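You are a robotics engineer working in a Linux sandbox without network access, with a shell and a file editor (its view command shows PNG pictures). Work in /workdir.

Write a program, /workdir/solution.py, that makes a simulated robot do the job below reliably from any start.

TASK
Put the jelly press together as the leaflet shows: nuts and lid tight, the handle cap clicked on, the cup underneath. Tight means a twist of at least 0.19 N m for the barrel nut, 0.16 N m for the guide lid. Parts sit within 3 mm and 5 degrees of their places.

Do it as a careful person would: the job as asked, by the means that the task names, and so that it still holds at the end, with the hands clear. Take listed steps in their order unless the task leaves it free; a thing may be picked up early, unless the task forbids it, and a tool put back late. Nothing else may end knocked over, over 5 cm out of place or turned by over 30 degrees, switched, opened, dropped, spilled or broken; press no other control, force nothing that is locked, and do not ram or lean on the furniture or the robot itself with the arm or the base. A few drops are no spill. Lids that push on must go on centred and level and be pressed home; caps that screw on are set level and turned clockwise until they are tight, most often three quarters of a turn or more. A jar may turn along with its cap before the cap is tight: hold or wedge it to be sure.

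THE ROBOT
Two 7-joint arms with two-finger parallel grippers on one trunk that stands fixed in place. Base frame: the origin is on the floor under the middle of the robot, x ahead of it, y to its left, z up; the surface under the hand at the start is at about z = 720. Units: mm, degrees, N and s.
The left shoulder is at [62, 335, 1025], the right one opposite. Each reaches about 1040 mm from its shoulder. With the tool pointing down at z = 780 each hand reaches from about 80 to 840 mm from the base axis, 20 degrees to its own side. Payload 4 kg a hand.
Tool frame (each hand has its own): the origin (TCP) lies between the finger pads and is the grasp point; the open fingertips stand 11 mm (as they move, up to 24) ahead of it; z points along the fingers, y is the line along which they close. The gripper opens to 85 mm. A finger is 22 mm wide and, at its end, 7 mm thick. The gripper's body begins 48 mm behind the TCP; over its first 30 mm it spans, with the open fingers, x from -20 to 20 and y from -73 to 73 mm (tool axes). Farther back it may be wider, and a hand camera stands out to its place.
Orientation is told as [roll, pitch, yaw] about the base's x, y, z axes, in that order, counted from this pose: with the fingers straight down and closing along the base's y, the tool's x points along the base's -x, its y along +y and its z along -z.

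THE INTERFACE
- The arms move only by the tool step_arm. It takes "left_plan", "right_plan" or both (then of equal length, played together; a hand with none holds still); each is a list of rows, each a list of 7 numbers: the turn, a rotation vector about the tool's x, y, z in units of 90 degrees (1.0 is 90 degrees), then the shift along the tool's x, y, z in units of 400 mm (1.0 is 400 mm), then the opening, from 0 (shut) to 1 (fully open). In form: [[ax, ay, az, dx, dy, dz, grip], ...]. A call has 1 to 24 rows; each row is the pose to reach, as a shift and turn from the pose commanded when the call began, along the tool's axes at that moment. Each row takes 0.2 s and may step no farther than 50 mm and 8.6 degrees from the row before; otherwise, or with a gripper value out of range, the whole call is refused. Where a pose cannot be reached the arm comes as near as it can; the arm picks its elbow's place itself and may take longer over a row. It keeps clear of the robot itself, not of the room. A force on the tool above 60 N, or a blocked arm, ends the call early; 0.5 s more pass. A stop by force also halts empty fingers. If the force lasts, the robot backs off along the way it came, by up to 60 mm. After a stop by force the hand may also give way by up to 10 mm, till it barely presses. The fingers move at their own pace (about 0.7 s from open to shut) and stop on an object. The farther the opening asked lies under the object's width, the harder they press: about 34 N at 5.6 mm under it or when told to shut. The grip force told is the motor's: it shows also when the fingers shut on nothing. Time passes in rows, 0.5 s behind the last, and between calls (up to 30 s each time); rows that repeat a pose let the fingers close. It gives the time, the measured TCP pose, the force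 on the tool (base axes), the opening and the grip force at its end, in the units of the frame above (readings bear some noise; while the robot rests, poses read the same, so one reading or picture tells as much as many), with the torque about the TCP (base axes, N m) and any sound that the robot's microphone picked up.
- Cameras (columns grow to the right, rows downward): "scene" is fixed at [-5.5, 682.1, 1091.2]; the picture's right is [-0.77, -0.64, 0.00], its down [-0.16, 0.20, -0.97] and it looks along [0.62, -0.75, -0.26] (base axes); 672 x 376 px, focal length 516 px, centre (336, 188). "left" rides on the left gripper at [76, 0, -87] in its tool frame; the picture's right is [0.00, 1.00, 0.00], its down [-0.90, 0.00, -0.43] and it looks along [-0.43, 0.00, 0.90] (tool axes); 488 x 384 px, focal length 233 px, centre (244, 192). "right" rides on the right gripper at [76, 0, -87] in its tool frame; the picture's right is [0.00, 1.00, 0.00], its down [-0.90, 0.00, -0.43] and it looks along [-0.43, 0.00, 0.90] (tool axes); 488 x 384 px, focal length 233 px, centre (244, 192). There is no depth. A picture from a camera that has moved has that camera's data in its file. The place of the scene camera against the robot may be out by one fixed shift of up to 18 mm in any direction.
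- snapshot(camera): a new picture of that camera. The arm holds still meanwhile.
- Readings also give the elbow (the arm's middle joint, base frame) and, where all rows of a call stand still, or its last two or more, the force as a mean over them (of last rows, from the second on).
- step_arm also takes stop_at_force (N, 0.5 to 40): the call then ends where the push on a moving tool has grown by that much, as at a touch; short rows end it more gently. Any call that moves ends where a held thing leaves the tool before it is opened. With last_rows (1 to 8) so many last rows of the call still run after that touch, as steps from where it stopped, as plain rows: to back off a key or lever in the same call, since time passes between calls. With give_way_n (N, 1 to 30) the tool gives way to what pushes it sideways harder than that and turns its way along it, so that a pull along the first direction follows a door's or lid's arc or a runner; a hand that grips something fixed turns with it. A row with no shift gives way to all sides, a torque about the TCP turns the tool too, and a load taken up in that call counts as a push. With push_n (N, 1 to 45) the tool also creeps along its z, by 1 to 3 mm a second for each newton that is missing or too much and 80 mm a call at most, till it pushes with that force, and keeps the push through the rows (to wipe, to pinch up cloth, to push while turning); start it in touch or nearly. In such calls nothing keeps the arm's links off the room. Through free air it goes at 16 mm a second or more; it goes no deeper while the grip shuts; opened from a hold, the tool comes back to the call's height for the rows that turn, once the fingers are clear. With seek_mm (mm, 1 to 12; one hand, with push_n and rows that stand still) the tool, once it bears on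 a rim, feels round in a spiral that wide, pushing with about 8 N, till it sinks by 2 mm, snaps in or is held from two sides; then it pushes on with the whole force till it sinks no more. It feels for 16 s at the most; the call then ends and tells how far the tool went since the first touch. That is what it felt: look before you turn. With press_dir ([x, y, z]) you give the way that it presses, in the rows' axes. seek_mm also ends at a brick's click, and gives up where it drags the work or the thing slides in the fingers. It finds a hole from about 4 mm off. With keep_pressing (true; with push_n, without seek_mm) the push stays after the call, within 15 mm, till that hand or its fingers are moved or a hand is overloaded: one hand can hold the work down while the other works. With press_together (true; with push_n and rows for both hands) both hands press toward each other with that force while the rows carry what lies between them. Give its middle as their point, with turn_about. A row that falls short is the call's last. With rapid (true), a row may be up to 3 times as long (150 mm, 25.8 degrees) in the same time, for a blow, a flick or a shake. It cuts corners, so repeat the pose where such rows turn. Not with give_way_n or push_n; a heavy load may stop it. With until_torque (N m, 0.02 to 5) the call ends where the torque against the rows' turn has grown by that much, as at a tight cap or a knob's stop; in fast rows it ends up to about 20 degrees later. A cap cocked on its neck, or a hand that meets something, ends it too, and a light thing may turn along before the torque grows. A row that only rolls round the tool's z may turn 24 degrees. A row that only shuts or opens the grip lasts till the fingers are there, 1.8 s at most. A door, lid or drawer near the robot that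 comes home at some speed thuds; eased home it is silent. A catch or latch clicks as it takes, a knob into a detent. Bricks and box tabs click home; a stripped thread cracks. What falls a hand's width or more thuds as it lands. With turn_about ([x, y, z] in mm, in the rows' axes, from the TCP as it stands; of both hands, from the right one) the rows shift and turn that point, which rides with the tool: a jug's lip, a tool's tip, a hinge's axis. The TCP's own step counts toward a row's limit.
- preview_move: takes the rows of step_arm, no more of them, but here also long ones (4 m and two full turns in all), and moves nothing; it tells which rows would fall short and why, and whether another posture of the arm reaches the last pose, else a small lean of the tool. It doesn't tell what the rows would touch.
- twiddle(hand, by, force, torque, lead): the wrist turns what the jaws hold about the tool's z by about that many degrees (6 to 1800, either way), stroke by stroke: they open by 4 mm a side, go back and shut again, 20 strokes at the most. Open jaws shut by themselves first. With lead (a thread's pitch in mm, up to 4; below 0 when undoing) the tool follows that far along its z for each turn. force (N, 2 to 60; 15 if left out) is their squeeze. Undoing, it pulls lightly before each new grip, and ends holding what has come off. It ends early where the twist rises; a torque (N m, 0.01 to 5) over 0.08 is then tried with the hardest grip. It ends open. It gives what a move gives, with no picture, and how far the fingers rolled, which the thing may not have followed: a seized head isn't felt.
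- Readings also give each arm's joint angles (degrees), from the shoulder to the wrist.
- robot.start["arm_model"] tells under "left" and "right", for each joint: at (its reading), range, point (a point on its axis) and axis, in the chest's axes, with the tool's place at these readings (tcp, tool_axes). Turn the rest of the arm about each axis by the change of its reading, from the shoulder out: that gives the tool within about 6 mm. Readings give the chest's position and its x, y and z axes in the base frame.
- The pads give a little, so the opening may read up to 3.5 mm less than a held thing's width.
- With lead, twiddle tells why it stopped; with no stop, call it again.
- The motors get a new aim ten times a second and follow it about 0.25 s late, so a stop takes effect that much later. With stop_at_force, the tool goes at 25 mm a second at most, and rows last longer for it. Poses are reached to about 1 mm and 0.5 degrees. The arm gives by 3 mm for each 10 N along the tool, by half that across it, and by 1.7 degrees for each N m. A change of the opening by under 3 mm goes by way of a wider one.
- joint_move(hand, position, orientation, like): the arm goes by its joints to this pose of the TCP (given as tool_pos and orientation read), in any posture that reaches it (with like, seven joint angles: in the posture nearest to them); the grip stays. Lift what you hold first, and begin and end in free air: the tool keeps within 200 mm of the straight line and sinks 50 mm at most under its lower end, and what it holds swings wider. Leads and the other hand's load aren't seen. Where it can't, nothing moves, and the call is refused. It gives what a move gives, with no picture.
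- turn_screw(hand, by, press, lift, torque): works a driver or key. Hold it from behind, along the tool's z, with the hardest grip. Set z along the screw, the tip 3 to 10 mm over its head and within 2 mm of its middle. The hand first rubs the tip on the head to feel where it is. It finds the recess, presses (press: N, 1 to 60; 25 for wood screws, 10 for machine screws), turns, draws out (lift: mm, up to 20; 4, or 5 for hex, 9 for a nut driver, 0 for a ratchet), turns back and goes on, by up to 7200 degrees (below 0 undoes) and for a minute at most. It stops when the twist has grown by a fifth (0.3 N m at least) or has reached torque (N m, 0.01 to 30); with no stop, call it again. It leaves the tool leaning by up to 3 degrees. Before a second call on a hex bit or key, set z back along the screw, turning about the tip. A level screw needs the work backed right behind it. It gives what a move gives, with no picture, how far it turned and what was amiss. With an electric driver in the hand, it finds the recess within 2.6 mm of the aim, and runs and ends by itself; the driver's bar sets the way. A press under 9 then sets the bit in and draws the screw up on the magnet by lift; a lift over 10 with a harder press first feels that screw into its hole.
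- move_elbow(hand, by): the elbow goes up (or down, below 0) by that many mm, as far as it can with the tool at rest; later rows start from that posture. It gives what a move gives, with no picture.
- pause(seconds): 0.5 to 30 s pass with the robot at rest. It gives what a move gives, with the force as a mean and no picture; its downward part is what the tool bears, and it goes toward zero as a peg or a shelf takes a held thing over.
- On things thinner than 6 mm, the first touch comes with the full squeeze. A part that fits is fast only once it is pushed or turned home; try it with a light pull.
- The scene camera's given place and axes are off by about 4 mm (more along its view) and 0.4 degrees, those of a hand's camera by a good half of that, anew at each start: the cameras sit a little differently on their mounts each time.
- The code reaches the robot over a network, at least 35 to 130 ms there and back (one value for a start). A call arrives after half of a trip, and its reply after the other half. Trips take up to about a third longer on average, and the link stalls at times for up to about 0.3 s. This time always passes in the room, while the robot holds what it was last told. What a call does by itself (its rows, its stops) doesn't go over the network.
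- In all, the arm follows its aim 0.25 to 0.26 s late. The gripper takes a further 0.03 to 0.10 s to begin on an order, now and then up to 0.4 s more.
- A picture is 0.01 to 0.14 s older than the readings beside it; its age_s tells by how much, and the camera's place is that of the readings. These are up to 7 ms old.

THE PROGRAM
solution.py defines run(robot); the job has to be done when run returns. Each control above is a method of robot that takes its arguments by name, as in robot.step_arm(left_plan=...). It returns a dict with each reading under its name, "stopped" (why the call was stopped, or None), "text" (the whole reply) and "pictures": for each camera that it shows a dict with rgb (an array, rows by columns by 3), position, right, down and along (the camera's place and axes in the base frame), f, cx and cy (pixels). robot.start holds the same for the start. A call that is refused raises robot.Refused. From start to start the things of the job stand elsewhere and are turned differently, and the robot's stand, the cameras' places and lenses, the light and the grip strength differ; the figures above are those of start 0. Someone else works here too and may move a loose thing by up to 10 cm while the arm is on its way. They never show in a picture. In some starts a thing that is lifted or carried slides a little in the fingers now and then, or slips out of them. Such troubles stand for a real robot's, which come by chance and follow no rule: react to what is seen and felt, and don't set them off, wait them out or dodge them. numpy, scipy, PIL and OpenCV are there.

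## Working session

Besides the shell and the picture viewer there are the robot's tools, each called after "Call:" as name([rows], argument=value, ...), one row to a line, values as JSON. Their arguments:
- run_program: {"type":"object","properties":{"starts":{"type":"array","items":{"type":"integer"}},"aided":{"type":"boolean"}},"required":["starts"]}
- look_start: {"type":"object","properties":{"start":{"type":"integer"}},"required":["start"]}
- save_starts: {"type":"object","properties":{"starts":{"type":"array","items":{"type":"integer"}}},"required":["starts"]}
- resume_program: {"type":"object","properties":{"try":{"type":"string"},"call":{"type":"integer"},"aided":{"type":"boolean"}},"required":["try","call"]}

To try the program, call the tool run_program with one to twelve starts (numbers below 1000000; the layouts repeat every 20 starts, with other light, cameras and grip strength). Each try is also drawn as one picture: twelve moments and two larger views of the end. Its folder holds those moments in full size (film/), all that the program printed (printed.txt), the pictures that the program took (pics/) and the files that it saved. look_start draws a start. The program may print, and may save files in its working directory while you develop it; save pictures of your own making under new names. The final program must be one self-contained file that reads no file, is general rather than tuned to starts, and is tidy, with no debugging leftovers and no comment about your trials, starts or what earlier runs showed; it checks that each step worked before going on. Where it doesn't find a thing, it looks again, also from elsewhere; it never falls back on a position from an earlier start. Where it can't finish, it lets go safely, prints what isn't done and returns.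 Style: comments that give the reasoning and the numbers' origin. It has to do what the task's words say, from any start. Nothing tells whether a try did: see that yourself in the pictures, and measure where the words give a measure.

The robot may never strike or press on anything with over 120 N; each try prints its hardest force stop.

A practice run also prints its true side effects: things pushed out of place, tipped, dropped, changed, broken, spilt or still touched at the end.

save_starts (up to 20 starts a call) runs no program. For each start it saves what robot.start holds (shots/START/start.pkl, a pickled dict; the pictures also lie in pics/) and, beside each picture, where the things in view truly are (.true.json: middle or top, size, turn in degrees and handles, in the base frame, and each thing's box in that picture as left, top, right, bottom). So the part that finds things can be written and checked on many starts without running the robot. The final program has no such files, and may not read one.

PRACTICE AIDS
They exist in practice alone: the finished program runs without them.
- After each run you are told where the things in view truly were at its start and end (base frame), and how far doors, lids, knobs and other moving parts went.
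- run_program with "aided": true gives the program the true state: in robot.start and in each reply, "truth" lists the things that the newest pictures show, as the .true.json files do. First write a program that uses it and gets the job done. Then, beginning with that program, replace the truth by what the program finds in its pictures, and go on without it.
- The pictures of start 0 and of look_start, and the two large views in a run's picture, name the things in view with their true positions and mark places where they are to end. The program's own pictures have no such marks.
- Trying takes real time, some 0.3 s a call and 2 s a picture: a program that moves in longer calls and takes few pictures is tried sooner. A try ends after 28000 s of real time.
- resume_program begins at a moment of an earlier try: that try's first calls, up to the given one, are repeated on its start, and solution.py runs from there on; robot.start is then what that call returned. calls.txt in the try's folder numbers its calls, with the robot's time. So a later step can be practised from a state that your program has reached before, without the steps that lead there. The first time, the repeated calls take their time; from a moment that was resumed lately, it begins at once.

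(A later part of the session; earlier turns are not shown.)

```bash
cd /workdir && cat src/e_room.py src/f_parts.py src/z_debug.py
```

```text
# ---------------------------------------------------------------- the room round the work

def feature_points(views):
    """Points on printed and patterned surfaces, from features that two views agree on."""
    sift, described, points = cv2.SIFT_create(contrastThreshold=0.02), [], [np.zeros((0, 3))]
    for view in views:
        keys, words = sift.detectAndCompute(cv2.cvtColor(view.rgb, cv2.COLOR_RGB2GRAY), view.free.astype(np.uint8))
        if len(keys) > 1:
            described.append((view.camera().p, view.rays(np.array([key.pt for key in keys]) - 0.25), words))
    for (a, rays_a, words_a), (b, rays_b, words_b) in itertools.combinations(described, 2):
        pairs = [(m.queryIdx, m.trainIdx) for m, rival in cv2.BFMatcher().knnMatch(words_a, words_b, k=2)
                 if m.distance < 0.8 * rival.distance]
        if pairs:
            u, v = (rays[list(at)] for rays, at in zip((rays_a, rays_b), zip(*pairs)))
            cos = np.minimum((u * v).sum(1), 0.9999)
            s = (u - cos[:, None] * v) @ (b - a) / (1 - cos ** 2)
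            t = s * cos - v @ (b - a)
            p, q = a + s[:, None] * u, b + t[:, None] * v
            sound = (np.linalg.norm(p - q, axis=1) < 2.5) & (cos < math.cos(math.radians(12))) & (s > 80) & (t > 80) & (s < 800)
            points.append((p + q)[sound] / 2)
    return np.vstack(points)


def find_leaflet(views):
    """The leaning plane that most features above the table lie on, as a frame on its foot line (x along
    the foot, y away behind it), with its slope and the features on it; None if there is none."""
    points = feature_points(views)
    points = points[(points[:, 2] > TABLE_Z + 15) & (points[:, 2] < TABLE_Z + 320)]
    on, dice = np.zeros(len(points), bool), np.random.default_rng(0)
    for _ in range(1500 if len(points) > 20 else 0):
        a, b, c = points[dice.choice(len(points), 3, replace=False)]
        normal = np.cross(b - a, c - a)
        if 0.1 * norm(normal) < abs(normal[2]) < 0.8 * norm(normal):
            on = max(on, np.abs((points - a) @ normal) < 2.5 * norm(normal), key=np.sum)
    if on.sum() < 20:
        return None
    points = points[on]
    normal = np.linalg.svd(points - points.mean(0), full_matrices=False)[2][2]
    normal *= np.sign(normal[2])
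    slope = norm(normal[:2]) / normal[2]
    foot = upright(*points.mean(0), math.degrees(math.atan2(normal[0], -normal[1])))
    return foot.shifted((TABLE_Z - foot.p[2]) * (UP + foot.R[:, 1] / slope)), slope, points


class Heights:
    """How high things reach (base z) over each 2 mm cell of the room ahead; 0 where the table is bare."""
    CELL, CORNER, COUNT = 2.0, np.array([0.0, -600.0]), 601

    def __init__(self, room=None, things=()):
        self.grid = np.zeros((self.COUNT, self.COUNT), np.float32) if room is None else room.grid.copy()
        self.grown = {}
        for thing in things:
            for solid in thing.shape.solids:
                points, patch = thing.pose.out(Shape.edges(solid, None)[0]), np.zeros_like(self.grid)
                cv2.fillConvexPoly(patch, cv2.convexHull(self.cells(points).round().astype(np.int32)), points[:, 2].max())
                np.maximum(self.grid, patch, out=self.grid)

    def cells(self, points):
        return (points[..., :2] - self.CORNER) / self.CELL

    def lift_needed(self, poses, body, margin):
        """How far each pose must rise for the body's points to pass everything by the margin."""
        if margin not in self.grown:
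            size = 2 * round(margin / self.CELL) + 1
            self.grown[margin] = cv2.dilate(self.grid, cv2.getStructuringElement(cv2.MORPH_ELLIPSE, (size, size)))
        points = np.array([pose.out(body) for pose in poses])
        return (sample(self.grown[margin], self.cells(points), cv2.INTER_NEAREST) + margin - points[..., 2]).max(1)

    def clearance(self, poses, body):
        """How near the body comes to anything, in steps of 2 mm up to 14."""
        return sum(2.0 * (self.lift_needed(poses, body, margin) <= 0) for margin in range(2, 16, 2))


def map_room(views, known):
    """What stands round the work: the leaflet as a ramp, and the rest by where no view shows bare table.
    Gives two maps: of the leaflet alone, and with the rest, whose height of 80 is a guess."""
    sure, likely = Heights(), Heights()
    half = Heights.CELL * (Heights.COUNT - 1) / 2
    overhead = Overhead(views, TABLE_Z, Heights.CORNER + half, half)
    leaflet = find_leaflet(views)
    if leaflet:
        foot, slope, features = leaflet
        x, y, _ = np.moveaxis(foot.into(np.dstack([overhead.xy, overhead.xy[..., :1]])), -1, 0)
        along = foot.into(features)[:, 0]
        # The sheet's blank border bears no features, so it is taken as 80 wider each way; it is 265 high.
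        behind = (y > 0) & (x > along.min() - 80) & (x < along.max() + 80)
        sure.grid[behind] = TABLE_Z + np.minimum(slope * y[behind], 275)
    taken = cv2.dilate(Heights(things=known).grid, np.ones((13, 13), np.uint8)) > 0
    near = (np.linalg.norm(overhead.xy - known[0].pose.p[:2], axis=2) < 200) & ~taken
    bare = np.zeros(taken.shape, bool)
    for lab, seen in overhead.layers(0):
        if (seen[near] > 0.99).sum() > 2000:
            lab = cv2.blur(lab, (3, 3))
            table = np.median(lab[near & (seen > 0.99)], axis=0)
            light = lab[..., 0] / table[0]        # a shadow takes up to half of the light and leaves the hue
            bare |= (seen > 0.99) & (light > 0.5) & (np.linalg.norm(lab[..., 1:] - light[..., None] * table[1:], axis=2) < 3)
    other = cv2.morphologyEx(np.uint8(~bare & ~taken), cv2.MORPH_OPEN, np.ones((9, 9), np.uint8))
    _, patches, sizes, _ = cv2.connectedComponentsWithStats(other)
    other[sizes[patches, cv2.CC_STAT_AREA] < 700] = 0       # patches under 53 mm square are blind spots behind parts
    likely.grid = np.maximum(sure.grid, np.float32(other) * (TABLE_Z + 80))
    return sure, likely


# ---------------------------------------------------------------- how the parts are held, and where they go

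@dataclass
class Grip:
    width: float            # what the gripper reads on it
    tips: float             # height of the fingertips on the part
    hold: float             # height of the middle of the pads' contact
    yaws: tuple = tuple(range(0, 360, 15))      # of the tool against the part
    spots: tuple = ((0, 0),)                    # where on the part it may be held, the best first

    @property
    def opening(self):
        return self.width + 13.0

    def tool(self, spot, yaw, pitch):
        """The tool's pose in the part's frame; a leaning fingertip's lower corner keeps 2.5 mm off the table."""
        lean, ahead = math.radians(pitch), tips_ahead(self.width)
        z = max(self.tips, 2.5 + 11 * abs(math.sin(lean))) + ahead * math.cos(lean)
        tool = tool_pose((*spot, z), yaw, pitch)
        return tool.shifted((self.hold - z) / math.cos(lean) * tool.R[:, 2] * [1, 1, 0])


GRIPS = {
    # Above the ears, and across them so that the camera sees one.
    'barrel': Grip(50.1, 36.5, 48, yaws=tuple(half + off for half in (0, 180) for off in range(-45, 46, 15))),
    'nut': Grip(24.1, 2.8, 10),
    # Only 9.5 mm of it stand out of the barrel, so it is held by its top and slides the last 7 mm.
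    'basket': Grip(42.6, 51.5, 59),
    'plunger': Grip(10.0, 75, 90),
    # By the top of the rim: any deeper, and the palm would meet the plunger's rod.
    'lid': Grip(57.4, 12.2, 18),
    'bar': Grip(17.8, 2.5, 7, yaws=(0, 180), spots=((0, 0), (22, 0), (-22, 0))),
    'cap': Grip(19.9, 2.6, 7),
    'cup': Grip(14.2, 27.5, 33, yaws=(90, 270), spots=((0, -71),)),
}
PITCHES = (0, 10, -10, 20, -20, 30, -30)


def holds(kind, for_its_place=True):
    """The tool's poses in the part's frame, each with what it costs to use it rather than the plainest."""
    grip = GRIPS[kind]
    yaws, pitches = grip.yaws, PITCHES
    if for_its_place and kind == 'cup':
        yaws, pitches = (90,), (-14, -8, -22, -30)      # camera outward and wrist leaning out, to pass the lid
    if for_its_place and kind == 'lid':
        pitches = PITCHES[:5]                           # leaning farther, the links would meet the rod
    return [(abs(pitch - pitches[0]) / 8 + 3 * (spot != grip.spots[0]) + (kind == 'barrel') * abs(wrap(2 * yaw)) / 60,
             grip.tool(spot, yaw, pitch)) for spot, yaw, pitch in itertools.product(grip.spots, yaws, pitches)]


@dataclass
class Step:
    """Heights are those of the part's underside above the table, as felt by lowering it."""
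    kind: str
    seat: float             # where it ends
    entry: float            # where it first meets what guides it
    x: float = 0.0
    thread: float = 0.0     # the pitch
    rests: float = None     # where it rests on the start of its thread or on its catch

    def ways(self, stand):
        """The ways in, each as poses of the part from above the entry to where it is lowered."""
        if self.kind == 'cup':
            # From the front or a side, between the rails' top (21.5) and the barrel's underside (72 less its own 41.5).
            return [[stand @ upright(x, y, self.entry + 3), stand @ upright(0, -0.6, self.entry + 3)]
                    for x, y in ((0, -82), (122, -2), (-122, -2))]
        return [[stand @ upright(self.x, 0, self.entry + 3, yaw)] for yaw in range(0, 360, REPEATS.get(self.kind, 20))]

    def place(self, stand):
        return stand @ upright(self.x, 0, self.seat)


# In the leaflet's order.
STEPS = [Step('barrel', 72, 98),
         Step('nut', 102, 119, -STUD_X, thread=1, rests=107.7),
         Step('nut', 102, 119, STUD_X, thread=1, rests=107.7),
         Step('basket', 74.5, 132),
         Step('plunger', 77.5, 141.5),
         Step('lid', 122, 206.5, thread=3, rests=127.8),
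         Step('bar', 183, 206.5),
         Step('cap', 197.5, 206.5, rests=199),
         Step('cup', 14, 21.5)]


# dev only
import pickle, traceback, re
DEV = {'truth': {}, 'views': [], 'log': None}
KIND = {'press stand': 'stand', 'catch cup': 'cup', 'press barrel': 'barrel', 'pierced basket': 'basket', 'plunger': 'plunger', 'handle bar': 'bar', 'barrel nut': 'nut', 'guide lid': 'lid', 'handle cap': 'cap'}
def begin(job):
    DEV['job'] = job; DEV['log'] = open('log.txt', 'w', buffering=1); np.set_printoptions(suppress=True, linewidth=250)
def note(*a):
    if DEV['log']: print('%5.0f' % DEV['job'].link.last['time'], *a, file=DEV['log'])
def keep(job, arm, reply):
    T = reply.get('truth') or []
    for k in set(t['name'] for t in T):
        new = [t for t in T if t['name'] == k]
        old = [t for t in DEV['truth'].get(k, []) if all(norm(np.subtract(t['centre'], n['centre'])) > 8 for n in new)]
        DEV['truth'][k] = new + (old[:3] if k == 'barrel nut' else [])
    DEV['views'].append(dict(side=arm.side, p=arm.pose.p, R=arm.pose.R, width=arm.width, camera_at=arm.camera_at, mount=arm.mount.copy(), truth=T, time=job.link.last['time'],
                             things=[(t.kind, t.pose.p, t.pose.R) for t in job.things()]))
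    note('   pic', len(DEV['views']) - 1)
def off_truth(thing):
    T = [t for k, v in DEV['truth'].items() if KIND.get(k) == thing.kind for t in v]
    if not T: return ''
    own = {'stand': (0, 10, 59.5), 'cup': (0, -26.7, 21), 'barrel': (0, 0, 30), 'nut': (0, 0, 8), 'basket': (0, 0, 33.5), 'plunger': (0, 0, 64.5), 'lid': (0, 0, 16), 'bar': (0, 0, 7), 'cap': (0, 0, 8)}[thing.kind]
    c = thing.pose.out(own); t = min(T, key=lambda t: norm(c - t['centre']))
    r = REPEATS.get(thing.kind)
    return 'err%s' % (c - t['centre']).round(1) + (' yaw%.1f' % ((thing.pose.yaw - t['yaw'] + r / 2) % r - r / 2) if r else '') + (' tilt%s' % t['tilt'] if t['tilt'] else '')
def finish(job):
    note('END', len(job.built), traceback.format_exc() if sys.exc_info()[0] else '')
    pickle.dump(DEV['views'], open('views.pkl', 'wb'))
import sys
```

```bash
cd /workdir && cat src/g_job.py
```

```text
# ---------------------------------------------------------------- the job

@dataclass
class Plan:
    arm: Arm
    part: Thing
    in_hand: Pose           # the part's pose in the tool frame
    way: list

    def tool(self, pose):
        """The tool's pose that puts the part at this one."""
        return pose @ self.in_hand.inv()

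    @property
    def held(self):
        return Thing(self.part.kind, self.arm.pose @ self.in_hand)

    def body(self):
        return np.vstack([hand_points(GRIPS[self.part.kind].width), self.in_hand.out(self.part.shape.points)])


def check(stopped, doing):
    if stopped:
        raise Trouble(f'{doing}: {stopped}')


class Scene:
    """What is known to stand where, and the looking and the free moves that go with it."""

    def __init__(self, robot):
        self.link = Link(robot)
        self.arms = [Arm(self.link, 'left'), Arm(self.link, 'right')]
        self.stand, self.loose, self.built = None, [], []
        self.room = self.likely_room = Heights()

    def things(self, but=None):
        return [thing for thing in [self.stand, *self.loose, *self.built] if thing and thing is not but]

    def look(self, arm):
        reply = self.link.call('snapshot', camera=arm.side)
        keep(self, arm, reply)  #D
        return View(reply['pictures'][arm.side], arm)

    def way_to(self, arm, goal, opening):
        """Empty fingers pass over the tallest loose part wherever it stands, since somebody may move it."""
        floor = max([70.0] + [part.shape.high[2] for part in self.loose]) + 25
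        return arm.route(arm.aim, goal, hand_points(opening), Heights(self.likely_room, self.things()), floor)

    def travel(self, arm, goal, opening=FULL_OPEN):
        """Takes an empty hand to the goal, or as far down toward it as there is room."""
        way = self.way_to(arm, goal, opening)
        check(arm.move(way[0], 25) or arm.play(way[1:], opening), 'on the way')

    def park(self, arm):
        """Beside the shoulder and above the leaflet, out of the other arm's way."""
        goal = tool_pose((330, 420 * arm.sign, 1080), -90 * arm.sign)
        if norm(arm.pose.p - goal.p) > 30:
            self.travel(arm, goal)

    def use(self, arm):
        self.park(self.arms[arm is self.arms[0]])

    def overview(self, arm):
        """Two views from 360 mm above the table, which cover what the arm reaches on its side."""
        self.use(arm)
        views = []
        for x, y, yaw in ((340, 150, 10), (560, 175, 20)):
            self.travel(arm, tool_pose((x, 50 + arm.sign * y, 1080), arm.sign * yaw))
            views.append(self.look(arm))
        return views

    def look_round(self, arm, centre, sides=4):
        """Views of a spot from all sides, at changing heights and leans so that they also tell the camera's error."""
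        self.use(arm)
        views, bearing = [], arm.bearing(tool_pose(centre, 0))
        for k, (height, pitch) in enumerate(((230, -12), (190, 10), (230, 10), (190, -12))[:sides]):
            yaw = bearing + arm.sign * (k + 0.5) * 360 / sides
            goal = tool_pose(upright(*centre[:2], TABLE_Z, yaw).out((-30, 0, height)), yaw, pitch)
            goal = goal.at_height(self.way_to(arm, goal, FULL_OPEN)[-1].p[2])
            self.travel(arm, arm.within_reach(goal))
            views.append(self.look(arm))
        return views

    def survey(self):
        for arm in self.arms:
            check(arm.move(arm.aim.at_height(max(1060, arm.aim.p[2]))), 'rising')
        left, right = self.arms
        views = self.overview(left) + self.overview(right)
        found = Overhead(views, TABLE_Z, (520, 50), 360).candidates('stand', 4)
        for stand in found:
            fit(stand, views, reaches=(8, 6, 4, 3, 2))
        self.stand = max(found, key=lambda stand: match(stand, views))
        note('stand', [round(match(s, views), 2) for s in found], self.stand.pose.p, self.stand.pose.yaw)  #D
        views += self.look_round(right, self.stand.pose.p) + self.look_round(left, self.stand.pose.p)
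        fit(self.stand, views, reaches=(6, 4, 3, 2, 1.5), calibrate=self.arms)
        note('stand', round(match(self.stand, views), 2), off_truth(self.stand), [a.mount.round(2) for a in self.arms])  #D
        if match(self.stand, views) < 0.4:
            raise Trouble('the stand was not found')
        self.find([step.kind for step in STEPS], views, self.stand.pose.p, 380)
        self.room, self.likely_room = map_room(views, self.things())
        self.first_spots = np.array([thing.middle for thing in self.things()])

    def find(self, kinds, views, centre, half):
        """Adds those of the kinds that the views show to the loose parts, the best matches first."""
        known = self.things()
        overhead = Overhead(views, TABLE_Z, centre, half, behind=[self.stand])
        found = [thing for kind in sorted(set(kinds)) for thing in overhead.candidates(kind, 5)]
        for thing in found:
            fit(thing, views, [self.stand], reaches=(4, 2.5, 1.5))
        wanted = list(kinds)
        for score, thing in sorted(((match(thing, views, known), thing) for thing in found), key=lambda pair: -pair[0]):
            points = thing.pose.out(thing.shape.points)
            free = all(other.gap(points).min() > -2 and thing.gap(other.middle) > 0 for other in self.things())
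            if score > 0.33 and thing.kind in wanted and free:
                wanted.remove(thing.kind)
                self.loose.append(thing)
                note('found', thing.kind, round(score, 2), thing.pose.p.round(), off_truth(thing))  #D

    def still_there(self, part, view, limit):
        """Fits a loose part anew in a view; if it is not there, it is struck off the known things."""
        seen = Thing(part.kind, part.pose)
        fit(seen, [view], self.things(part), reaches=(5, 3, 2, 1.5))
        score = match(seen, [view], self.things(part))
        note('  sees', part.kind, round(score, 2), (seen.pose.p - part.pose.p).round(1), off_truth(seen))  #D
        if score < 0.25 or norm(seen.pose.p - part.pose.p) > limit:
            self.loose.remove(part)
            self.last_seen = part.pose.p
            raise Trouble(f'the {part.kind} is no longer where it was')
        part.pose = seen.pose

    def search(self, missing):
        """Looks round where a part was last seen, then over the whole table."""
        spot = getattr(self, 'last_seen', self.stand.pose.p)
        arm = min(self.arms, key=lambda arm: arm.stretch(tool_pose(spot, 0)))
        views = self.look_round(arm, spot, 3)
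        self.find(missing(), views, spot, 170)
        for arm in self.arms:
            if missing():
                views += self.overview(arm) + self.look_round(arm, self.stand.pose.p)
                self.find(missing(), views, self.stand.pose.p, 380)


class Job(Scene):
    def missing(self):
        kinds = [step.kind for step in STEPS]
        for thing in self.loose + self.built:
            kinds.remove(thing.kind)
        return kinds

    def options(self, part, ways, aside=False):
        """All ways of taking the part and setting it down that the arms reach, the best first."""
        grip = GRIPS[part.kind]
        costs, grasps = zip(*((cost, part.pose @ tool) for cost, tool in holds(part.kind, not aside)))
        hand = hand_points(grip.opening)
        sure, likely = (Heights(room, self.things(part)).clearance(grasps, hand) for room in (self.room, self.likely_room))
        top = part.pose.out(part.shape.points[part.shape.points[:, 2] > grip.tips][::4])
        options = []
        for cost, grasp, room, likely_room in zip(costs, grasps, sure, likely):
            if room < 2:
                continue
            # Room round the hand counts most, then sight of the part, an easy posture and a short way.
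            hidden = self.stand.shape.hides(self.stand.pose.into(top), self.stand.pose.into(grasp.out(CAMERA_AT))).mean()
            cost += 40 / room + (14 - likely_room) / 7 + 5 * hidden
            in_hand = grasp.inv() @ part.pose
            for arm, way in itertools.product([arm for arm in self.arms if arm.reaches(grasp)], ways):
                plan = Plan(arm, part, in_hand, way)
                tools = [grasp] + [plan.tool(pose) for pose in way]
                if all(map(arm.reaches, tools)):
                    rolls = [arm.roll] + [arm.roll_at(tool) for tool in tools]
                    strain = max(0, max(map(arm.stretch, tools)) - 660) / 30 + max(0, np.abs(rolls[1:]).max() - 135) / 20
                    effort = np.abs(np.diff(rolls)).sum() / 300 + (norm(arm.pose.p - grasp.p) + norm(grasp.p - tools[1].p)) / 600
                    options.append((cost + strain + effort + norm(way[-1].p - way[0].p) / 40, plan))
        return [plan for _, plan in sorted(options, key=lambda option: option[0])]

    def carrying_way(self, plan, start, heights=None):
        heights = heights or Heights(self.likely_room, self.things(plan.part))
        return plan.arm.route(start, plan.tool(plan.way[0]), plan.body(), heights, 20, low=True)

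    def plan(self, part, ways, aside=False):
        """The best option whose whole way is in reach, or None. The robot is asked about each hold and arm once."""
        opening, heights, asked = GRIPS[part.kind].opening, Heights(self.likely_room, self.things(part)), []
        for plan in self.options(part, ways, aside)[:1500]:
            arm, grasp = plan.arm, plan.tool(part.pose)
            if (arm, plan.in_hand) in asked or aside and heights.clearance([plan.tool(plan.way[0])], hand_points(opening)) < 10:
                continue
            legs = [[grasp] + self.carrying_way(plan, grasp, heights), [plan.tool(pose) for pose in plan.way]]
            if all(map(arm.reaches, legs[0])):
                asked.append((arm, plan.in_hand))
                approach = self.way_to(arm, grasp, opening)
                if arm.reaches(approach[-1]):
                    self.use(arm)
                    if arm.previews(approach, *legs):
                        return plan
            if len(asked) == 30:
                break
        return None

    def spare_places(self, part):
        """Upright poses on the roomiest spots between where the things stood at first, which are surely on the table."""
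        heights = Heights(self.likely_room, self.things(part))
        inside = np.zeros(heights.grid.shape, np.uint8)
        cv2.fillConvexPoly(inside, cv2.convexHull(heights.cells(self.first_spots).astype(np.int32)), 1)
        room = cv2.distanceTransform(np.uint8(heights.grid == 0), cv2.DIST_L2, 5) * inside
        places = []
        for _ in range(6):
            row, column = np.unravel_index(np.argmax(room), room.shape)
            cv2.circle(room, (int(column), int(row)), 20, 0, -1)
            spot = Heights.CORNER + Heights.CELL * np.array([column, row])
            for yaw in range(0, 360, 30):
                pose = upright(*spot, TABLE_Z, yaw)
                places.append(pose.shifted(-pose.R @ (part.shape.middle * [1, 1, 0])))
        return [pose for pose, room in zip(places, heights.clearance(places, part.shape.points)) if room > 12]

    def make_room(self, part, ways):
        """Moves a part that no hand can take to its place from where it stands, or else the neighbour in its way."""
        def possible(moved, pose):
            stood, moved.pose = moved.pose, pose
            options = self.options(part, ways[::max(1, len(ways) // 4)])
            moved.pose = stood
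            return bool(options)

        for moved in sorted(self.loose, key=lambda other: other.gap(part.pose.out(part.shape.points)).min())[:4]:
            places = [pose for pose in self.spare_places(moved) if possible(moved, pose)]
            plan = self.plan(moved, [[pose.raised(4)] for pose in places], aside=True)
            if plan:
                note('aside', moved.kind, plan.arm.side, plan.way[0].p.round(), round(plan.way[0].yaw))  #D
                self.pick(plan)
                return self.set_down(plan)
        raise Trouble(f'no arm can bring the {part.kind} to its place')

    def set_down(self, plan):
        """Stands the held part on the table at the end of its way."""
        self.carry(plan)
        self.check_hold(plan)
        self.approach(plan)
        self.lower(plan, TABLE_Z)
        plan.part.pose = plan.way[-1].at_height(TABLE_Z)
        self.loose.append(plan.part)
        self.release(plan)

    def pick(self, plan):
        arm, part, grip = plan.arm, plan.part, GRIPS[plan.part.kind]
        self.travel(arm, plan.tool(part.pose), grip.opening)
        self.still_there(part, self.look(arm), 8)
        grasp = plan.tool(part.pose)
        check(arm.move(grasp.at_height(arm.aim.p[2])) or arm.move(grasp, 10, stop_at_force=5), f'reaching for the {part.kind}')
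        arm.settle(grasp)
        self.still_there(part, self.look(arm), 4)
        plan.in_hand = Pose(arm.pose.into(part.pose.p) * [1, 0, 1], plan.in_hand.R)     # the pads centre it
        arm.grip(0)
        note('  grip', arm.width, arm.reading('grasp_force'), plan.in_hand.p.round(1))  #D
        self.loose.remove(part)
        self.last_seen = part.pose.p
        if abs(arm.width - grip.width) > 2.5:
            raise Trouble(f'the fingers read {arm.width:.0f} mm on the {part.kind}')

    def carry(self, plan):
        arm, way = plan.arm, self.carrying_way(plan, plan.arm.aim)
        check(arm.move(way[0], 20) or arm.play(way[1:]), f'carrying the {plan.part.kind}')
        if abs(arm.width - GRIPS[plan.part.kind].width) > 3:
            raise Trouble(f'the {plan.part.kind} has left the fingers')

    def check_hold(self, plan):
        """A part can slide only between the pads; a picture tells how it lies there now."""
        arm, kind = plan.arm, plan.part.kind
        view, held = self.look(arm), plan.held
        across = arm.pose.R[:, 1]
        axes = np.array([np.cross(across, held.pose.R[:, 2]), across, held.pose.R[:, 2]]).T
        turn = 3 if kind == 'barrel' else 0
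        if turn:
            fit(held, [view], freedom=(0, 0, 0, 0, 0, turn), axes=axes)
        before = match(held, [view])
        slid = Thing(kind, held.pose)
        fit(slid, [view], freedom=(4, 0, 4, 0, 6, turn), axes=axes, reaches=(8, 6, 4, 3, 2, 1.5))
        stand = Thing('stand', self.stand.pose); fit(stand, [view], [held] + self.built)  #D
        note('  hold', round(before, 2), round(match(slid, [view]), 2), 'shift', ((slid.pose.p - held.pose.p) @ axes).round(1), 'turn', (Rot.from_matrix(slid.pose.R @ held.pose.R.T).as_rotvec(degrees=True) @ axes).round(1), 'true', off_truth(held), 'stand', round(match(stand, [view], [held] + self.built), 2), off_truth(stand))  #D
        if match(slid, [view]) > before + 0.12:
            held = slid
        plan.in_hand = arm.pose.inv() @ held.pose

    def approach(self, plan):
        arm, doing = plan.arm, f'bringing the {plan.part.kind} to its place'
        check(arm.move(plan.tool(plan.way[0]).at_height(arm.aim.p[2])), doing)
        for pose in plan.way:
            check(arm.move(plan.tool(pose), 4, stop_at_force=4), doing)
            arm.settle(plan.tool(pose))

    def lower(self, plan, depth):
        """Lowers the part at 10 mm a second until it touches; tells how far above the depth it then is."""
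        stopped = plan.arm.move(plan.tool(plan.way[-1].at_height(depth - 2)), 2, stop_at_force=4)
        short = plan.held.pose.p[2] - depth
        note('  lowered', plan.part.kind, 'short', round(short, 1), 'xy', (plan.held.pose.p - plan.way[-1].p)[:2].round(1), plan.arm.reading('wrist_force'), (stopped or '')[:70])  #D
        return short

    def insert(self, plan, step):
        arm, kind = plan.arm, step.kind
        self.check_hold(plan)
        self.approach(plan)
        depth = TABLE_Z + (step.rests or step.seat)
        if kind == 'basket':
            tips = plan.in_hand.into(hand_points(GRIPS[kind].width))[:, 2].min()
            depth = max(depth, TABLE_Z + step.entry + 3 - tips)
        if self.lower(plan, depth) > 3:
            arm.press(6, seek_mm=4)
            plan.way[-1] = plan.way[-1].shifted((plan.held.pose.p - plan.way[-1].p) * [1, 1, 0])
            short = self.lower(plan, depth)
            if short > 3:
                raise Trouble(f'the {kind} stays {short:.0f} mm above its seat')

    def screw(self, arm, step):
        """Runs the part down its thread in strokes of the wrist and tightens it to 0.3 N m."""
        grip = GRIPS[step.kind]
        opening = grip.width + 10
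        # The nut's knurl stays between the pads all the way down; over the lid the palm keeps 2 mm off the rod.
        lowest = TABLE_Z + (step.seat + 29.5 if step.kind == 'nut' else 160.6)
        centre = step.place(self.stand.pose).p[:2]

        def over(rise):
            return tool_pose((*centre, lowest + rise), arm.aim.yaw)

        arm.grip(opening)
        if arm.aim.angle_to(over(0)) > 1.5:
            check(arm.move(arm.aim.raised(25)) or arm.move(over(30)), 'righting the hand')
        turns = 0
        while turns < (step.rests - step.seat) / step.thread + 4:
            if arm.roll > -60:
                check(arm.spin(-min(300, arm.roll + 160), 0), 'turning back')
            stroke = min(300, 175 - arm.roll)
            start = over(step.thread * stroke / 360)
            check(arm.move(start, 4, stop_at_force=5), f'taking the {step.kind} again')
            arm.settle(start)
            arm.grip(0)
            if abs(arm.width - grip.width) > 3:
                raise Trouble(f'the fingers read {arm.width:.0f} mm on the {step.kind}')
            roll, yaw = arm.roll, arm.pose.yaw
            stopped = arm.spin(stroke, step.thread, until_torque=0.08)
            turns += (stroke - (stroke - yaw + arm.pose.yaw + 20) % 360 + 20) / 360
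            note('  stroke', round(stroke), round(roll), round(arm.roll), round(turns, 2), arm.width, arm.reading('wrist_force'), (stopped or '')[:70], self.link.last.get(arm.side + " joints allow a turn about the tool's z of"))  #D
            if stopped:
                reply = self.link.call('twiddle', hand=arm.side, by=60, lead=step.thread, torque=0.3)
                arm.aim, arm.opening = arm.pose, arm.width
                note('  twiddle', reply['stopped'], reply.get('fingers rolled'), reply.get('heard'))  #D
                if 'torque asked' in (reply['stopped'] or ''):
                    return
            arm.grip(opening)
        raise Trouble(f'the {step.kind} turns without getting tight')

    def click(self, arm):
        """The cap snaps home at less than the 17 N at which it would slide in the fingers."""
        arm.press(14)
        if 'snap' not in self.link.heard and 'click' not in self.link.heard:
            raise Trouble('the cap did not click')

    def release(self, plan):
        """Opens, rises off the part and goes back out the way it came."""
        arm = plan.arm
        if arm.opening < 1:
            arm.grip(GRIPS[plan.part.kind].opening)
        check(arm.move(arm.aim.raised(24), 8), 'letting go')
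        if len(plan.way) > 1:
            check(arm.move(arm.aim.shifted(plan.way[0].p - plan.way[-1].p), 20), 'letting go')

    def check_place(self, arm, step):
        placed = Thing(step.kind, step.place(self.stand.pose))
        self.built.append(placed)
        self.travel(arm, arm.aim.raised(30), GRIPS[step.kind].opening)
        view = self.look(arm)
        seen = Thing(step.kind, placed.pose)
        fit(seen, [view], self.things(placed), freedom=(0.3, 0.3, 5, 0, 0, 5))
        note('  placed', step.kind, round(match(placed, [view], self.things()), 2), round(match(seen, [view], self.things(placed)), 2), (seen.pose.p - placed.pose.p).round(1), round(wrap(seen.pose.yaw - placed.pose.yaw), 1), 'true', off_truth(placed))  #D

    def do(self, step):
        if not any(part.kind == step.kind for part in self.loose):
            self.search(self.missing)
        parts = [part for part in self.loose if part.kind == step.kind]
        if not parts:
            raise Trouble(f'the {step.kind} cannot be found')
        part = min(parts, key=lambda part: norm(part.pose.p - step.place(self.stand.pose).p))
        ways = step.ways(self.stand.pose)
        plan = self.plan(part, ways)
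        if not plan:
            self.make_room(part, ways)
            plan = self.plan(part, ways)
        if not plan:
            raise Trouble(f'no arm can bring the {part.kind} to its place')
        note(step.kind, plan.arm.side, 'at', part.pose.p.round(), 'yaw', round(plan.tool(part.pose).yaw), 'to', round(plan.tool(plan.way[0]).yaw), 'pitch', round(math.degrees(math.asin(plan.tool(part.pose).R[2, 0]))))  #D
        self.pick(plan)
        self.carry(plan)
        self.link.heard = ''
        self.insert(plan, step)
        if step.thread:
            self.screw(plan.arm, step)
        if step.kind == 'cap':
            self.click(plan.arm)
        self.release(plan)
        self.check_place(plan.arm, step)

    def let_go(self):
        for arm in self.arms:
            if arm.opening < 1:
                arm.grip(min(FULL_OPEN, arm.width + 12))

    def work(self):
        self.survey()
        for step in STEPS:
            for attempt in range(3):
                try:
                    self.do(step)
                    break
                except Trouble as trouble:
                    print(trouble)
                    note('TROUBLE', trouble, [(a.side, a.pose.p, a.width) for a in self.arms])  #D
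                    self.let_go()
            else:
                return


def run(robot):
    job = Job(robot)
    begin(job)  #D
    try:
        job.work()
    finally:
        finish(job)  #D
    for arm in job.arms:
        job.park(arm)
```

```bash
cd /workdir && ls runs/ && for s in 5 7; do echo "=== $s"; cat runs/016_start$s/log.txt | cut -c1-260 | tail -40; done; tail -8 runs/016_start5/calls.txt | cut -c1-400
```

```text
002_start2
003_start2
004_start4
005_start4
006_start4
007_start4
008_start4
009_start4
011_start0
011_start1
011_start11
011_start12
011_start13
011_start14
011_start16
011_start18
011_start19
011_start3
011_start5
011_start9
012_start4
013_start4
014_start3
015_start0
015_start12
015_start3
015_start4
016_start0
016_start1
016_start11
016_start12
016_start13
016_start16
016_start18
016_start19
016_start3
016_start5
016_start7
016_start9
=== 5
   14    pic 0
   18    pic 1
   36    pic 2
   40    pic 3
   40 stand [0.64, 0.35, 0.32, 0.64] [543.91464965  67.23227894 720.        ] 178.69219682729826
   47    pic 4
   52    pic 5
   56    pic 6
   60    pic 7
   77    pic 8
   79    pic 9
   81    pic 10
   83 END 0 Traceback (most recent call last):
  File "solution.py", line 1210, in run
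    job.work()
    ~~~~~~~~^^
  File "solution.py", line 1192, in work
    self.survey()
    ~~~~~~~~~~~^^
  File "solution.py", line 882, in survey
    views += self.look_round(right, self.stand.pose.p) + self.look_round(left, self.stand.pose.p)
                                                         ~~~~~~~~~~~~~~~^^^^^^^^^^^^^^^^^^^^^^^^^
  File "solution.py", line 868, in look_round
    self.travel(arm, arm.within_reach(goal))
    ~~~~~~~~~~~^^^^^^^^^^^^^^^^^^^^^^^^^^^^^
  File "solution.py", line 840, in travel
    check(arm.move(way[0], 25) or arm.play(way[1:], opening), 'on the way')
    ~~~~~^^^^^^^^^^^^^^^^^^^^^^^^^^^^^^^^^^^^^^^^^^^^^^^^^^^^^^^^^^^^^^^^^^
  File "solution.py", line 812, in check
    raise Trouble(f'{doing}: {stopped}')
<run_path>.Trouble: on the way: the arm fell short

=== 7
  524   grip 57.7 36.4 [ 0.7  0.  32. ]
  529    pic 34
  529   hold 0.63 0.67 shift [-0.4 -0.   1.2] turn [-0.   0.4  0. ] true err[ 0.3 -0.3 -0.1] stand 0.69 err[0.3 0.5 0.5] yaw-0.1
  544   lowered lid short 0.3 xy [ 0.2 -0.5] [-0.3  0.5  1.2] stopped in row 21 (right hand): the force on the tool changed by as mu
  560   stroke 285 -110 103 0.79 58.1 [-0.4  2.6  0. ]  [80.0, -350.0]
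  572   stroke 262 -88 102 1.52 57.4 [-1.9 -0.7  0.6]  [80.0, -350.0]
  583   stroke 262 -88 21 1.95 56.9 [-1.1  0.   0.7] stopped in row 8 (right hand): the torque grew by the amount asked; th [180.0, -240.0]
  595   twiddle the twist at the wrist rose to the torque asked for 10.0 None
  598    pic 35
  598   placed lid 0.69 0.69 [0.3 0.  0.7] -0.0 true err[-0.1 -0.6  0. ]
  606 bar left at [351.  -6. 720.] yaw 25 to 90 pitch 0
  614    pic 36
  614   sees bar 0.8 [ 0.3 -0.1  0. ] err[0.7 0.5 0. ] yaw-0.6
  619    pic 37
  619   sees bar 0.8 [-0.4 -0.5  0. ] err[ 0.3 -0.   0. ] yaw-0.5
  620   grip 0.0 27.2 [ 45.1  -0.  114.1]
  620 TROUBLE the fingers read 0 mm on the bar [('left', array([352.4,  48.4, 833.2]), 0.0), ('right', array([ 329.5, -419.3, 1080.7]), 85.0)]
  638    pic 38
  643    pic 39
  648    pic 40
  648 found bar 0.72 [351.  -7. 720.] err[0.4 0.5 0. ] yaw-0.4
  654 bar left at [351.  -7. 720.] yaw 25 to 90 pitch 0
  662    pic 41
  662   sees bar 0.78 [ 0.4 -0.1  0. ] err[0.8 0.3 0. ] yaw-0.6
  668    pic 42
  668   sees bar 0.8 [-0.3 -0.4  0. ] err[ 0.5 -0.1  0. ] yaw-0.5
  669   grip 0.0 29.1 [ 46.6  -0.  116.9]
  669 TROUBLE the fingers read 0 mm on the bar [('left', array([353.6,  48.6, 836.4]), 0.0), ('right', array([ 329.1, -420.9, 1079.2]), 85.0)]
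  686    pic 43
  689    pic 44
  692    pic 45
  692 found bar 0.74 [351.  -6. 720.] err[0.5 0.6 0. ] yaw-0.5
  698 bar left at [351.  -6. 720.] yaw 24 to 90 pitch 0
  706    pic 46
  706   sees bar 0.81 [-0.3 -0.7  0. ] err[ 0.2 -0.   0. ] yaw-0.6
  712    pic 47
  712   sees bar 0.8 [0.3 0.5 0. ] err[0.5 0.4 0. ] yaw-0.6
  713   grip 0.1 28.9 [ 46.9  -0.  116.2]
  713 TROUBLE the fingers read 0 mm on the bar [('left', array([352.4,  50.3, 835.9]), 0.1), ('right', array([ 330.4, -419.5, 1080.4]), 85.0)]
  714 END 6 
41 77.8 s step_arm
42 78.8 s step_arm
43 79.0 s snapshot
44 79.9 s step_arm
45 80.7 s step_arm
46 80.8 s snapshot
47 81.7 s step_arm
48 82.6 s step_arm
```

```bash
cd /workdir && for s in 12 13; do echo "=== $s"; grep -v '  pic' runs/016_start$s/log.txt | cut -c1-240 | tail -32; done; cat tools/dev.py; cat tools/plan_all.py
```

```text
=== 12
  310   grip 24.5 42.9 [-0.8 -0.  28. ]
  315   hold 0.42 0.45 shift [-1.1  0.   2. ] turn [ 0.  -2.3  0. ] true err[0.2 0.7 0.4] tilt1 stand 0.79 err[0.4 0.7 0.5] yaw0.2
  324   lowered nut short 0.5 xy [ 0.4 -0. ] [0.7 1.  0.3] stopped in row 9 (left hand): the force on the tool changed by as much
  339   stroke 291 -116 124 0.81 24.4 [-1.1 -0.2  0.2]  [50.0, -340.0]
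  353   stroke 284 -109 125 1.6 24.7 [-1.1  0.3 -0.5]  [50.0, -340.0]
  366   stroke 286 -111 125 2.39 24.9 [ 3.8 -0.5  0. ]  [50.0, -340.0]
  380   stroke 285 -110 127 3.19 24.8 [-0.2 -1.1  0.8]  [50.0, -340.0]
  393   stroke 290 -115 127 3.99 24.7 [ 1.5 -1.9  0.5]  [50.0, -340.0]
  409   stroke 284 -109 124 4.78 24.7 [ 2.8 -2.5  0.8]  [50.0, -340.0]
  425   stroke 283 -108 124 5.57 24.7 [ 2.2 -2.   2.7]  [50.0, -340.0]
  438   stroke 286 -111 16 6.0 24.0 [-0.4 -0.1  0.8] stopped in row 8 (left hand): the torque grew by the amount asked; the [180.0, -220.0]
  450   twiddle the twist at the wrist rose to the torque asked for 21.0 None
  454   placed nut 0.42 0.42 [-0.1 -0.1  0.3] -0.0 true err[0.  0.1 0. ]
  454 basket left at [470. 170. 720.] yaw 120 to 117 pitch 0
  458   sees basket 0.78 [-0.2 -0.6  0. ] err[-0.3 -0.5  0.5]
  467   sees basket 0.75 [0.1 0.1 0. ] err[-0.2 -0.4  0.5]
  469   grip 42.0 42.5 [ 0.3 -0.  74.3]
  473   hold 0.6 0.61 shift [-0.9  0.   0.5] turn [ 0.   0.1 -0. ] true err[ 0.1 -0.9 -0.3] tilt1 stand 0.61 err[-0.7 -0.5  0.5] yaw0.2
  485   lowered basket short -2.6 xy [ 0.4 -0.1] [ 0.1 -0.1 -1.3] 
  489   placed basket 0.65 0.67 [ 0.2 -0.2  1.1] -0.0 true err[-0.1 -0.4  0. ]
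  489 plunger left at [391. 175. 720.] yaw 120 to 117 pitch 0
  494   sees plunger 0.66 [ 0.  -0.3  0. ] err[-0.5 -0.5  0.5]
  500   sees plunger 0.69 [0.5 0.4 0. ] err[ 0.  -0.1  0.5]
  501   grip 9.8 42.7 [-0.2 -0.  99.7]
  506   hold 0.58 0.59 shift [-1.2  0.   2.7] turn [-0.  -0.6 -0. ] true err[0.1 1.3 0. ] stand 0.69 err[1.1 1.2 0.5] yaw0.1
  518   lowered plunger short 3.5 xy [-0.1 -0.4] [ 0.9 -0.8  0.6] stopped in row 17 (left hand): the force on the tool changed by as muc
  535 press 6 {'seek_mm': 4} None {'stopped': None, 'time': 534.9, 'the left tool went since the first touch': [0.1, 0.0, -0.3]}
  536   lowered plunger short 3.2 xy [-0.1  0.8] [ 0.7  0.2 -0.4] stopped in row 3 (left hand): the force on the tool changed by as much
  536 TROUBLE the plunger stays 3 mm above its seat [('left', array([627.9, 117.4, 900.4]), 9.6), ('right', array([ 329.6, -418.1, 1081.4]), 85.3)]
  620 TROUBLE the plunger cannot be found [('left', array([ 330.9,  420.3, 1079.4]), 85.3), ('right', array([624.8,  87.1, 917. ]), 85.3)]
  673 TROUBLE on the way: the arm fell short [('left', array([612.2, 107.1, 967. ]), 85.3), ('right', array([ 331.1, -420.8, 1081. ]), 85.3)]
  673 END 4 
=== 13
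  439   placed nut 0.45 0.47 [ 0.1 -0.1 -0.3] -0.0 true err[-0.2  0.1  0. ]
  439 basket left at [435. 310. 720.] yaw 135 to 127 pitch 0
  444   sees basket 0.79 [ 0.  -0.8  0. ] err[ 0.2 -0.7  0.5]
  453   sees basket 0.76 [0.7 0.  0. ] err[ 0.9 -0.7  0.5]
  455   grip 42.8 24.4 [ 1.2 -0.  74.5]
  459   hold 0.67 0.66 shift [-0.4 -0.   0.3] turn [-0.   0.2  0. ] true err[-0.  -0.5  0.5] stand 0.71 err[0.4 0.1 0.5] yaw0.0
  469   lowered basket short -1.6 xy [ 0.2 -0.6] [ 0.8  0.6 -1.2] 
  473   placed basket 0.65 0.68 [ 0.2 -0.   1.2] -0.0 true err[ 0.5 -0.9  0. ]
  473 plunger left at [503.  49. 720.] yaw 120 to 132 pitch 0
  477   sees plunger 0.7 [ 0.1 -0.2  0. ] err[ 0.3 -0.6  0.5]
  484   sees plunger 0.71 [ 0.2 -0.   0. ] err[ 0.5 -0.6  0.5]
  486   grip 10.1 24.9 [  0.9  -0.  100.2]
  489   hold 0.67 0.69 shift [0.2 0.  1.2] turn [ 0. -1. -0.] true err[-0.1 -0.1  0.3] stand 0.7 err[0.5 0.4 0.5] yaw0.0
  501   lowered plunger short 0.5 xy [ 1.1 -0. ] [ 0.5 -1.4  0.4] stopped in row 17 (left hand): the force on the tool changed by as muc
  505   placed plunger 0.49 0.62 [ 0.4  0.3 -1.4] -0.0 true err[-0.5  0.1  0. ]
  511 lid right at [700. -15. 720.] yaw -135 to -123 pitch 20
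  520   sees lid 0.79 [0.4 0.2 0. ] err[-0.   0.3  0. ]
  526   sees lid 0.67 [-0.4 -0.4  0. ] err[-0.4 -0.1  0. ]
  528   grip 57.6 24.2 [-6.7 -0.  30.8]
  533   hold 0.69 0.69 shift [-0.  -0.   0.5] turn [-0.   0.1 -0. ] true err[-0.9  0.6  0.3] stand 0.66 err[-0.2  0.8  0.5] yaw0.0
  546   lowered lid short 0.5 xy [-0.3  0.4] [-0.1  2.   0.4] stopped in row 21 (right hand): the force on the tool changed by as mu
  571   stroke 300 -161 -98 0.17 57.9 [ 5.8  7.6 -0.2] stopped in row 3 (right hand): the torque grew by the amount asked; th [270.0, -70.0]
  574   twiddle the arm has no room for the strokes 10.0 None
  588   stroke 264 -89 173 0.91 58.1 [ 8.3  6.7 -0.1]  [0.0, -350.0]
  598   stroke 2 175 175 0.91 58.1 [-1.8  2.6  1.7]  [0.0, -350.0]
  620   stroke 300 -125 172 1.74 56.9 [-4.9  2.1  2.5]  [0.0, -350.0]
  636   stroke 300 -126 -58 1.93 57.9 [-2.2  0.1  0.7] stopped in row 4 (right hand): the torque grew by the amount asked; th [230.0, -110.0]
  648   twiddle the twist at the wrist rose to the torque asked for 11.0 None
  650 TROUBLE on the way: the arm fell short [('left', array([ 329.5,  418.2, 1081.8]), 84.9), ('right', array([610.8, 126.4, 908.2]), 72.0)]
  665 TROUBLE the lid cannot be found [('left', array([ 329.4,  418.2, 1081.8]), 84.9), ('right', array([659.6, -64.8, 949.7]), 84.6)]
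  683 TROUBLE the lid cannot be found [('left', array([ 329.4,  418.2, 1081.8]), 84.9), ('right', array([658.9, -65.1, 951.2]), 84.6)]
  683 END 6 
import sys,glob,json,pickle,re,time,types
import numpy as np, cv2
from PIL import Image
np.set_printoptions(suppress=True,linewidth=200)
def load(parts='abcdefghijz'):
    m=types.ModuleType('sol'); sys.modules['sol']=m; src=''.join(open(f).read() for f in sorted(glob.glob('/workdir/src/*.py')) if f.split('/')[-1][0] in parts)
    exec(compile(src,'sol','exec'),m.__dict__); return m
S=load()
class FakeArm:
    def __init__(s,side): s.side=side; s.mount=np.zeros(6); s.camera_at=np.array([75.7,0,-87.4]); s.width=85.; s.pose=None
NOM=S.Pose((75.6,0,-87.3),np.array([[0,1,0],[-.9028,0,-.43],[-.43,0,.9028]]).T)
def pic(f):
    j=json.load(open(f[:-4]+'.json')); j['rgb']=np.array(Image.open(f).convert('RGB')); return j
def view(f,arm,width=85.,tool=None):
    j=pic(f); cam=S.Pose(j['position'],S.Rot.from_matrix(np.array([j['right'],j['down'],j['along']]).T).as_matrix())
    arm.pose=tool or cam@NOM.inv(); arm.width=width; v=S.View(j,arm); v.name=f.split('/')[-1]; return v
KIND={'press stand':'stand','catch cup':'cup','press barrel':'barrel','pierced basket':'basket','plunger':'plunger','handle bar':'bar','barrel nut':'nut','guide lid':'lid','handle cap':'cap'}
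def things(truth):
    out=[]
    for t in truth:
        if t['name'] in KIND:
            k=KIND[t['name']]; P=S.upright(*t['centre'][:2],t['foot_top_z'][0],t['yaw'])
            P=S.Pose(P.out({'stand':(0,-10,0),'cup':(0,26.7,0)}.get(k,(0,0,0))),P.R)
            if not any(o.kind==k and S.norm(o.pose.p-P.p)<5 for o in out): out.append(S.Thing(k,P))
    return out
def survey(s,run='011'):
    d=f'/workdir/runs/{run}_start{s}'; arms={k:FakeArm(k) for k in('left','right')}
    L=[l for l in open(d+'/log.txt') if l.startswith(('far','near','ring'))]
    fs=[f for f in sorted(glob.glob(d+'/pics/*.png')) if '000_' not in f]; V=[]
    for l,f in zip(L,fs):
        a=[np.array(x.split(),float) for x in re.findall(r'\[(.*?)\]',l)]
        V.append(view(f,arms[l.split()[1]],tool=S.Pose(a[0],S.Rot.from_euler('xyz',a[1],degrees=True).as_matrix()@S.TOOL_DOWN)))
    return V,arms,pickle.load(open(d+'/truth.pkl','rb'))
STARTS=[0,1,3,5,9,11,12,13,14,16,18,19]
def draw(v,ths,sc=2,crop=None,others=None,mask=False,size=None):
    uvs=[v.outline(t,ths if others is None else others)[1] for t in ths]; uv=np.vstack(uvs)
    lo,hi=np.array([0,0]),np.array([488,384])
    if crop and len(uv): lo=np.maximum(uv.min(0)-crop,0).astype(int);hi=np.minimum(uv.max(0)+crop,hi).astype(int)
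    if size: sc=size/max(hi-lo)
    im=(255*(v.rgb/255.)**.7)
    if mask: im[...,2]+=(1-v.free)*70
    im=cv2.resize(im.clip(0,255).astype('u1')[lo[1]:hi[1],lo[0]:hi[0]],None,fx=sc,fy=sc,interpolation=cv2.INTER_CUBIC)
    for p in (uv-lo+.5)*sc-.5: cv2.circle(im,(int(round(p[0])),int(round(p[1]))),1,(255,0,255),-1)
    return np.ascontiguousarray(im[::-1,::-1])
def sheet(ims,cols,f='/workdir/view/a.png'):
    w=max(i.shape[1] for i in ims);h=max(i.shape[0] for i in ims)
    W=np.zeros((h*((len(ims)+cols-1)//cols),w*cols,3),np.uint8)
    for k,i in enumerate(ims): W[k//cols*h:k//cols*h+i.shape[0],k%cols*w:k%cols*w+i.shape[1]]=i
    Image.fromarray(W).save(f)
import sys; sys.path.insert(0,'/workdir/tools')
from dev import *
class FakeRobot:
    class Refused(Exception): pass
    def __init__(s,st): s.start=st
    def preview_move(s,**k): return {'text':'ok'}
def setpose(job,arm,P):
    arm.aim=P; job.link.last=dict(job.link.last); L=job.link.last
    L[arm.side+'_tool_pos']=P.p; L[arm.side+'_orientation']=S.Rot.from_matrix(P.R@S.TOOL_DOWN).as_euler('xyz',degrees=True)
    L[arm.side+'_joint angles']=[0]*6+[arm.sign*arm.roll_at(P)]
def scene(s):
    st=pickle.load(open(f'/workdir/shots/{s}/start.pkl','rb')); T={}
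    for c in ['scene','left','right']:
        for t in json.load(open(f'/workdir/shots/{s}/pics/000_{c}.true.json'))['things']: T[(t['name'],tuple(t['centre']))]=t
    T=list(T.values())
    if s in STARTS: T+=pickle.load(open(f'/workdir/runs/011_start{s}/truth.pkl','rb'))
    th=things(T); job=S.Job(FakeRobot(st)); job.stand=[t for t in th if t.kind=='stand'][0]; job.loose=[t for t in th if t.kind!='stand']
    for a in job.arms: setpose(job,a,S.tool_pose((330,420*a.sign,1080),-90*a.sign))
    job.use=lambda arm:None; job.first_spots=np.array([t.middle for t in job.things()]); job.pick=lambda p:None; job.log=[]
    def sd(p): p.part.pose=p.way[0].at_height(720); job.log.append(f'[aside {p.part.kind} {p.arm.side} {p.part.pose.p[:2].round()} {p.part.pose.yaw:.0f}]')
    job.set_down=sd
    lf=[t for t in T if t['name']=='leaflet' and abs(t['centre'][1])<300]
    if lf:
        foot=S.upright(*lf[0]['centre'][:2],720,lf[0]['yaw']); foot=S.Pose(foot.out((0,-99,0)),foot.R)
        xy=np.dstack(np.meshgrid(np.arange(601)*2.,np.arange(601)*2.-600,)+(np.zeros((601,601)),)); x,y,_=np.moveaxis(foot.into(xy),-1,0)
        m=(y>0)&(abs(x)<260); job.room.grid[m]=720+np.minimum(1.73*y[m],275)
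    return job,bool(lf)
if __name__=='__main__':
  for s in map(int,sys.argv[1:] or range(20)):
    job,lf=scene(s); out=[]; t0=time.time()
    for step in S.STEPS:
        parts=[p for p in job.loose if p.kind==step.kind]
        part=min(parts,key=lambda p:S.norm(p.pose.p-step.place(job.stand.pose).p))
        try:
            ways=step.ways(job.stand.pose); pl=job.plan(part,ways)
            if not pl: job.make_room(part,ways); out.append(job.log[-1]); pl=job.plan(part,ways)
            g=pl.tool(part.pose)
            cl=S.Heights(job.room,job.things(part)).clearance([g],S.hand_points(S.GRIPS[part.kind].opening))[0]
            out.append(f"{step.kind[:4]}:{pl.arm.side[0].upper()}{np.degrees(np.arcsin(g.R[2,0])):+.0f}"+(f"/c{cl:.0f}" if cl<14 else '')+('/side' if step.kind=='cup' and S.norm(pl.way[0].p-pl.way[1].p)>100 else ''))
            for a in job.arms: setpose(job,a,pl.tool(pl.way[-1]).raised(40) if a is pl.arm else S.tool_pose((330,420*a.sign,1080),-90*a.sign))
        except S.Trouble as e: out.append(step.kind.upper()+':NONE')
        job.loose.remove(part); job.built.append(S.Thing(step.kind,step.place(job.stand.pose)))
    print(s,'' if lf else '(no leaflet)',' '.join(out),f'{time.time()-t0:.0f}s',flush=True)
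```

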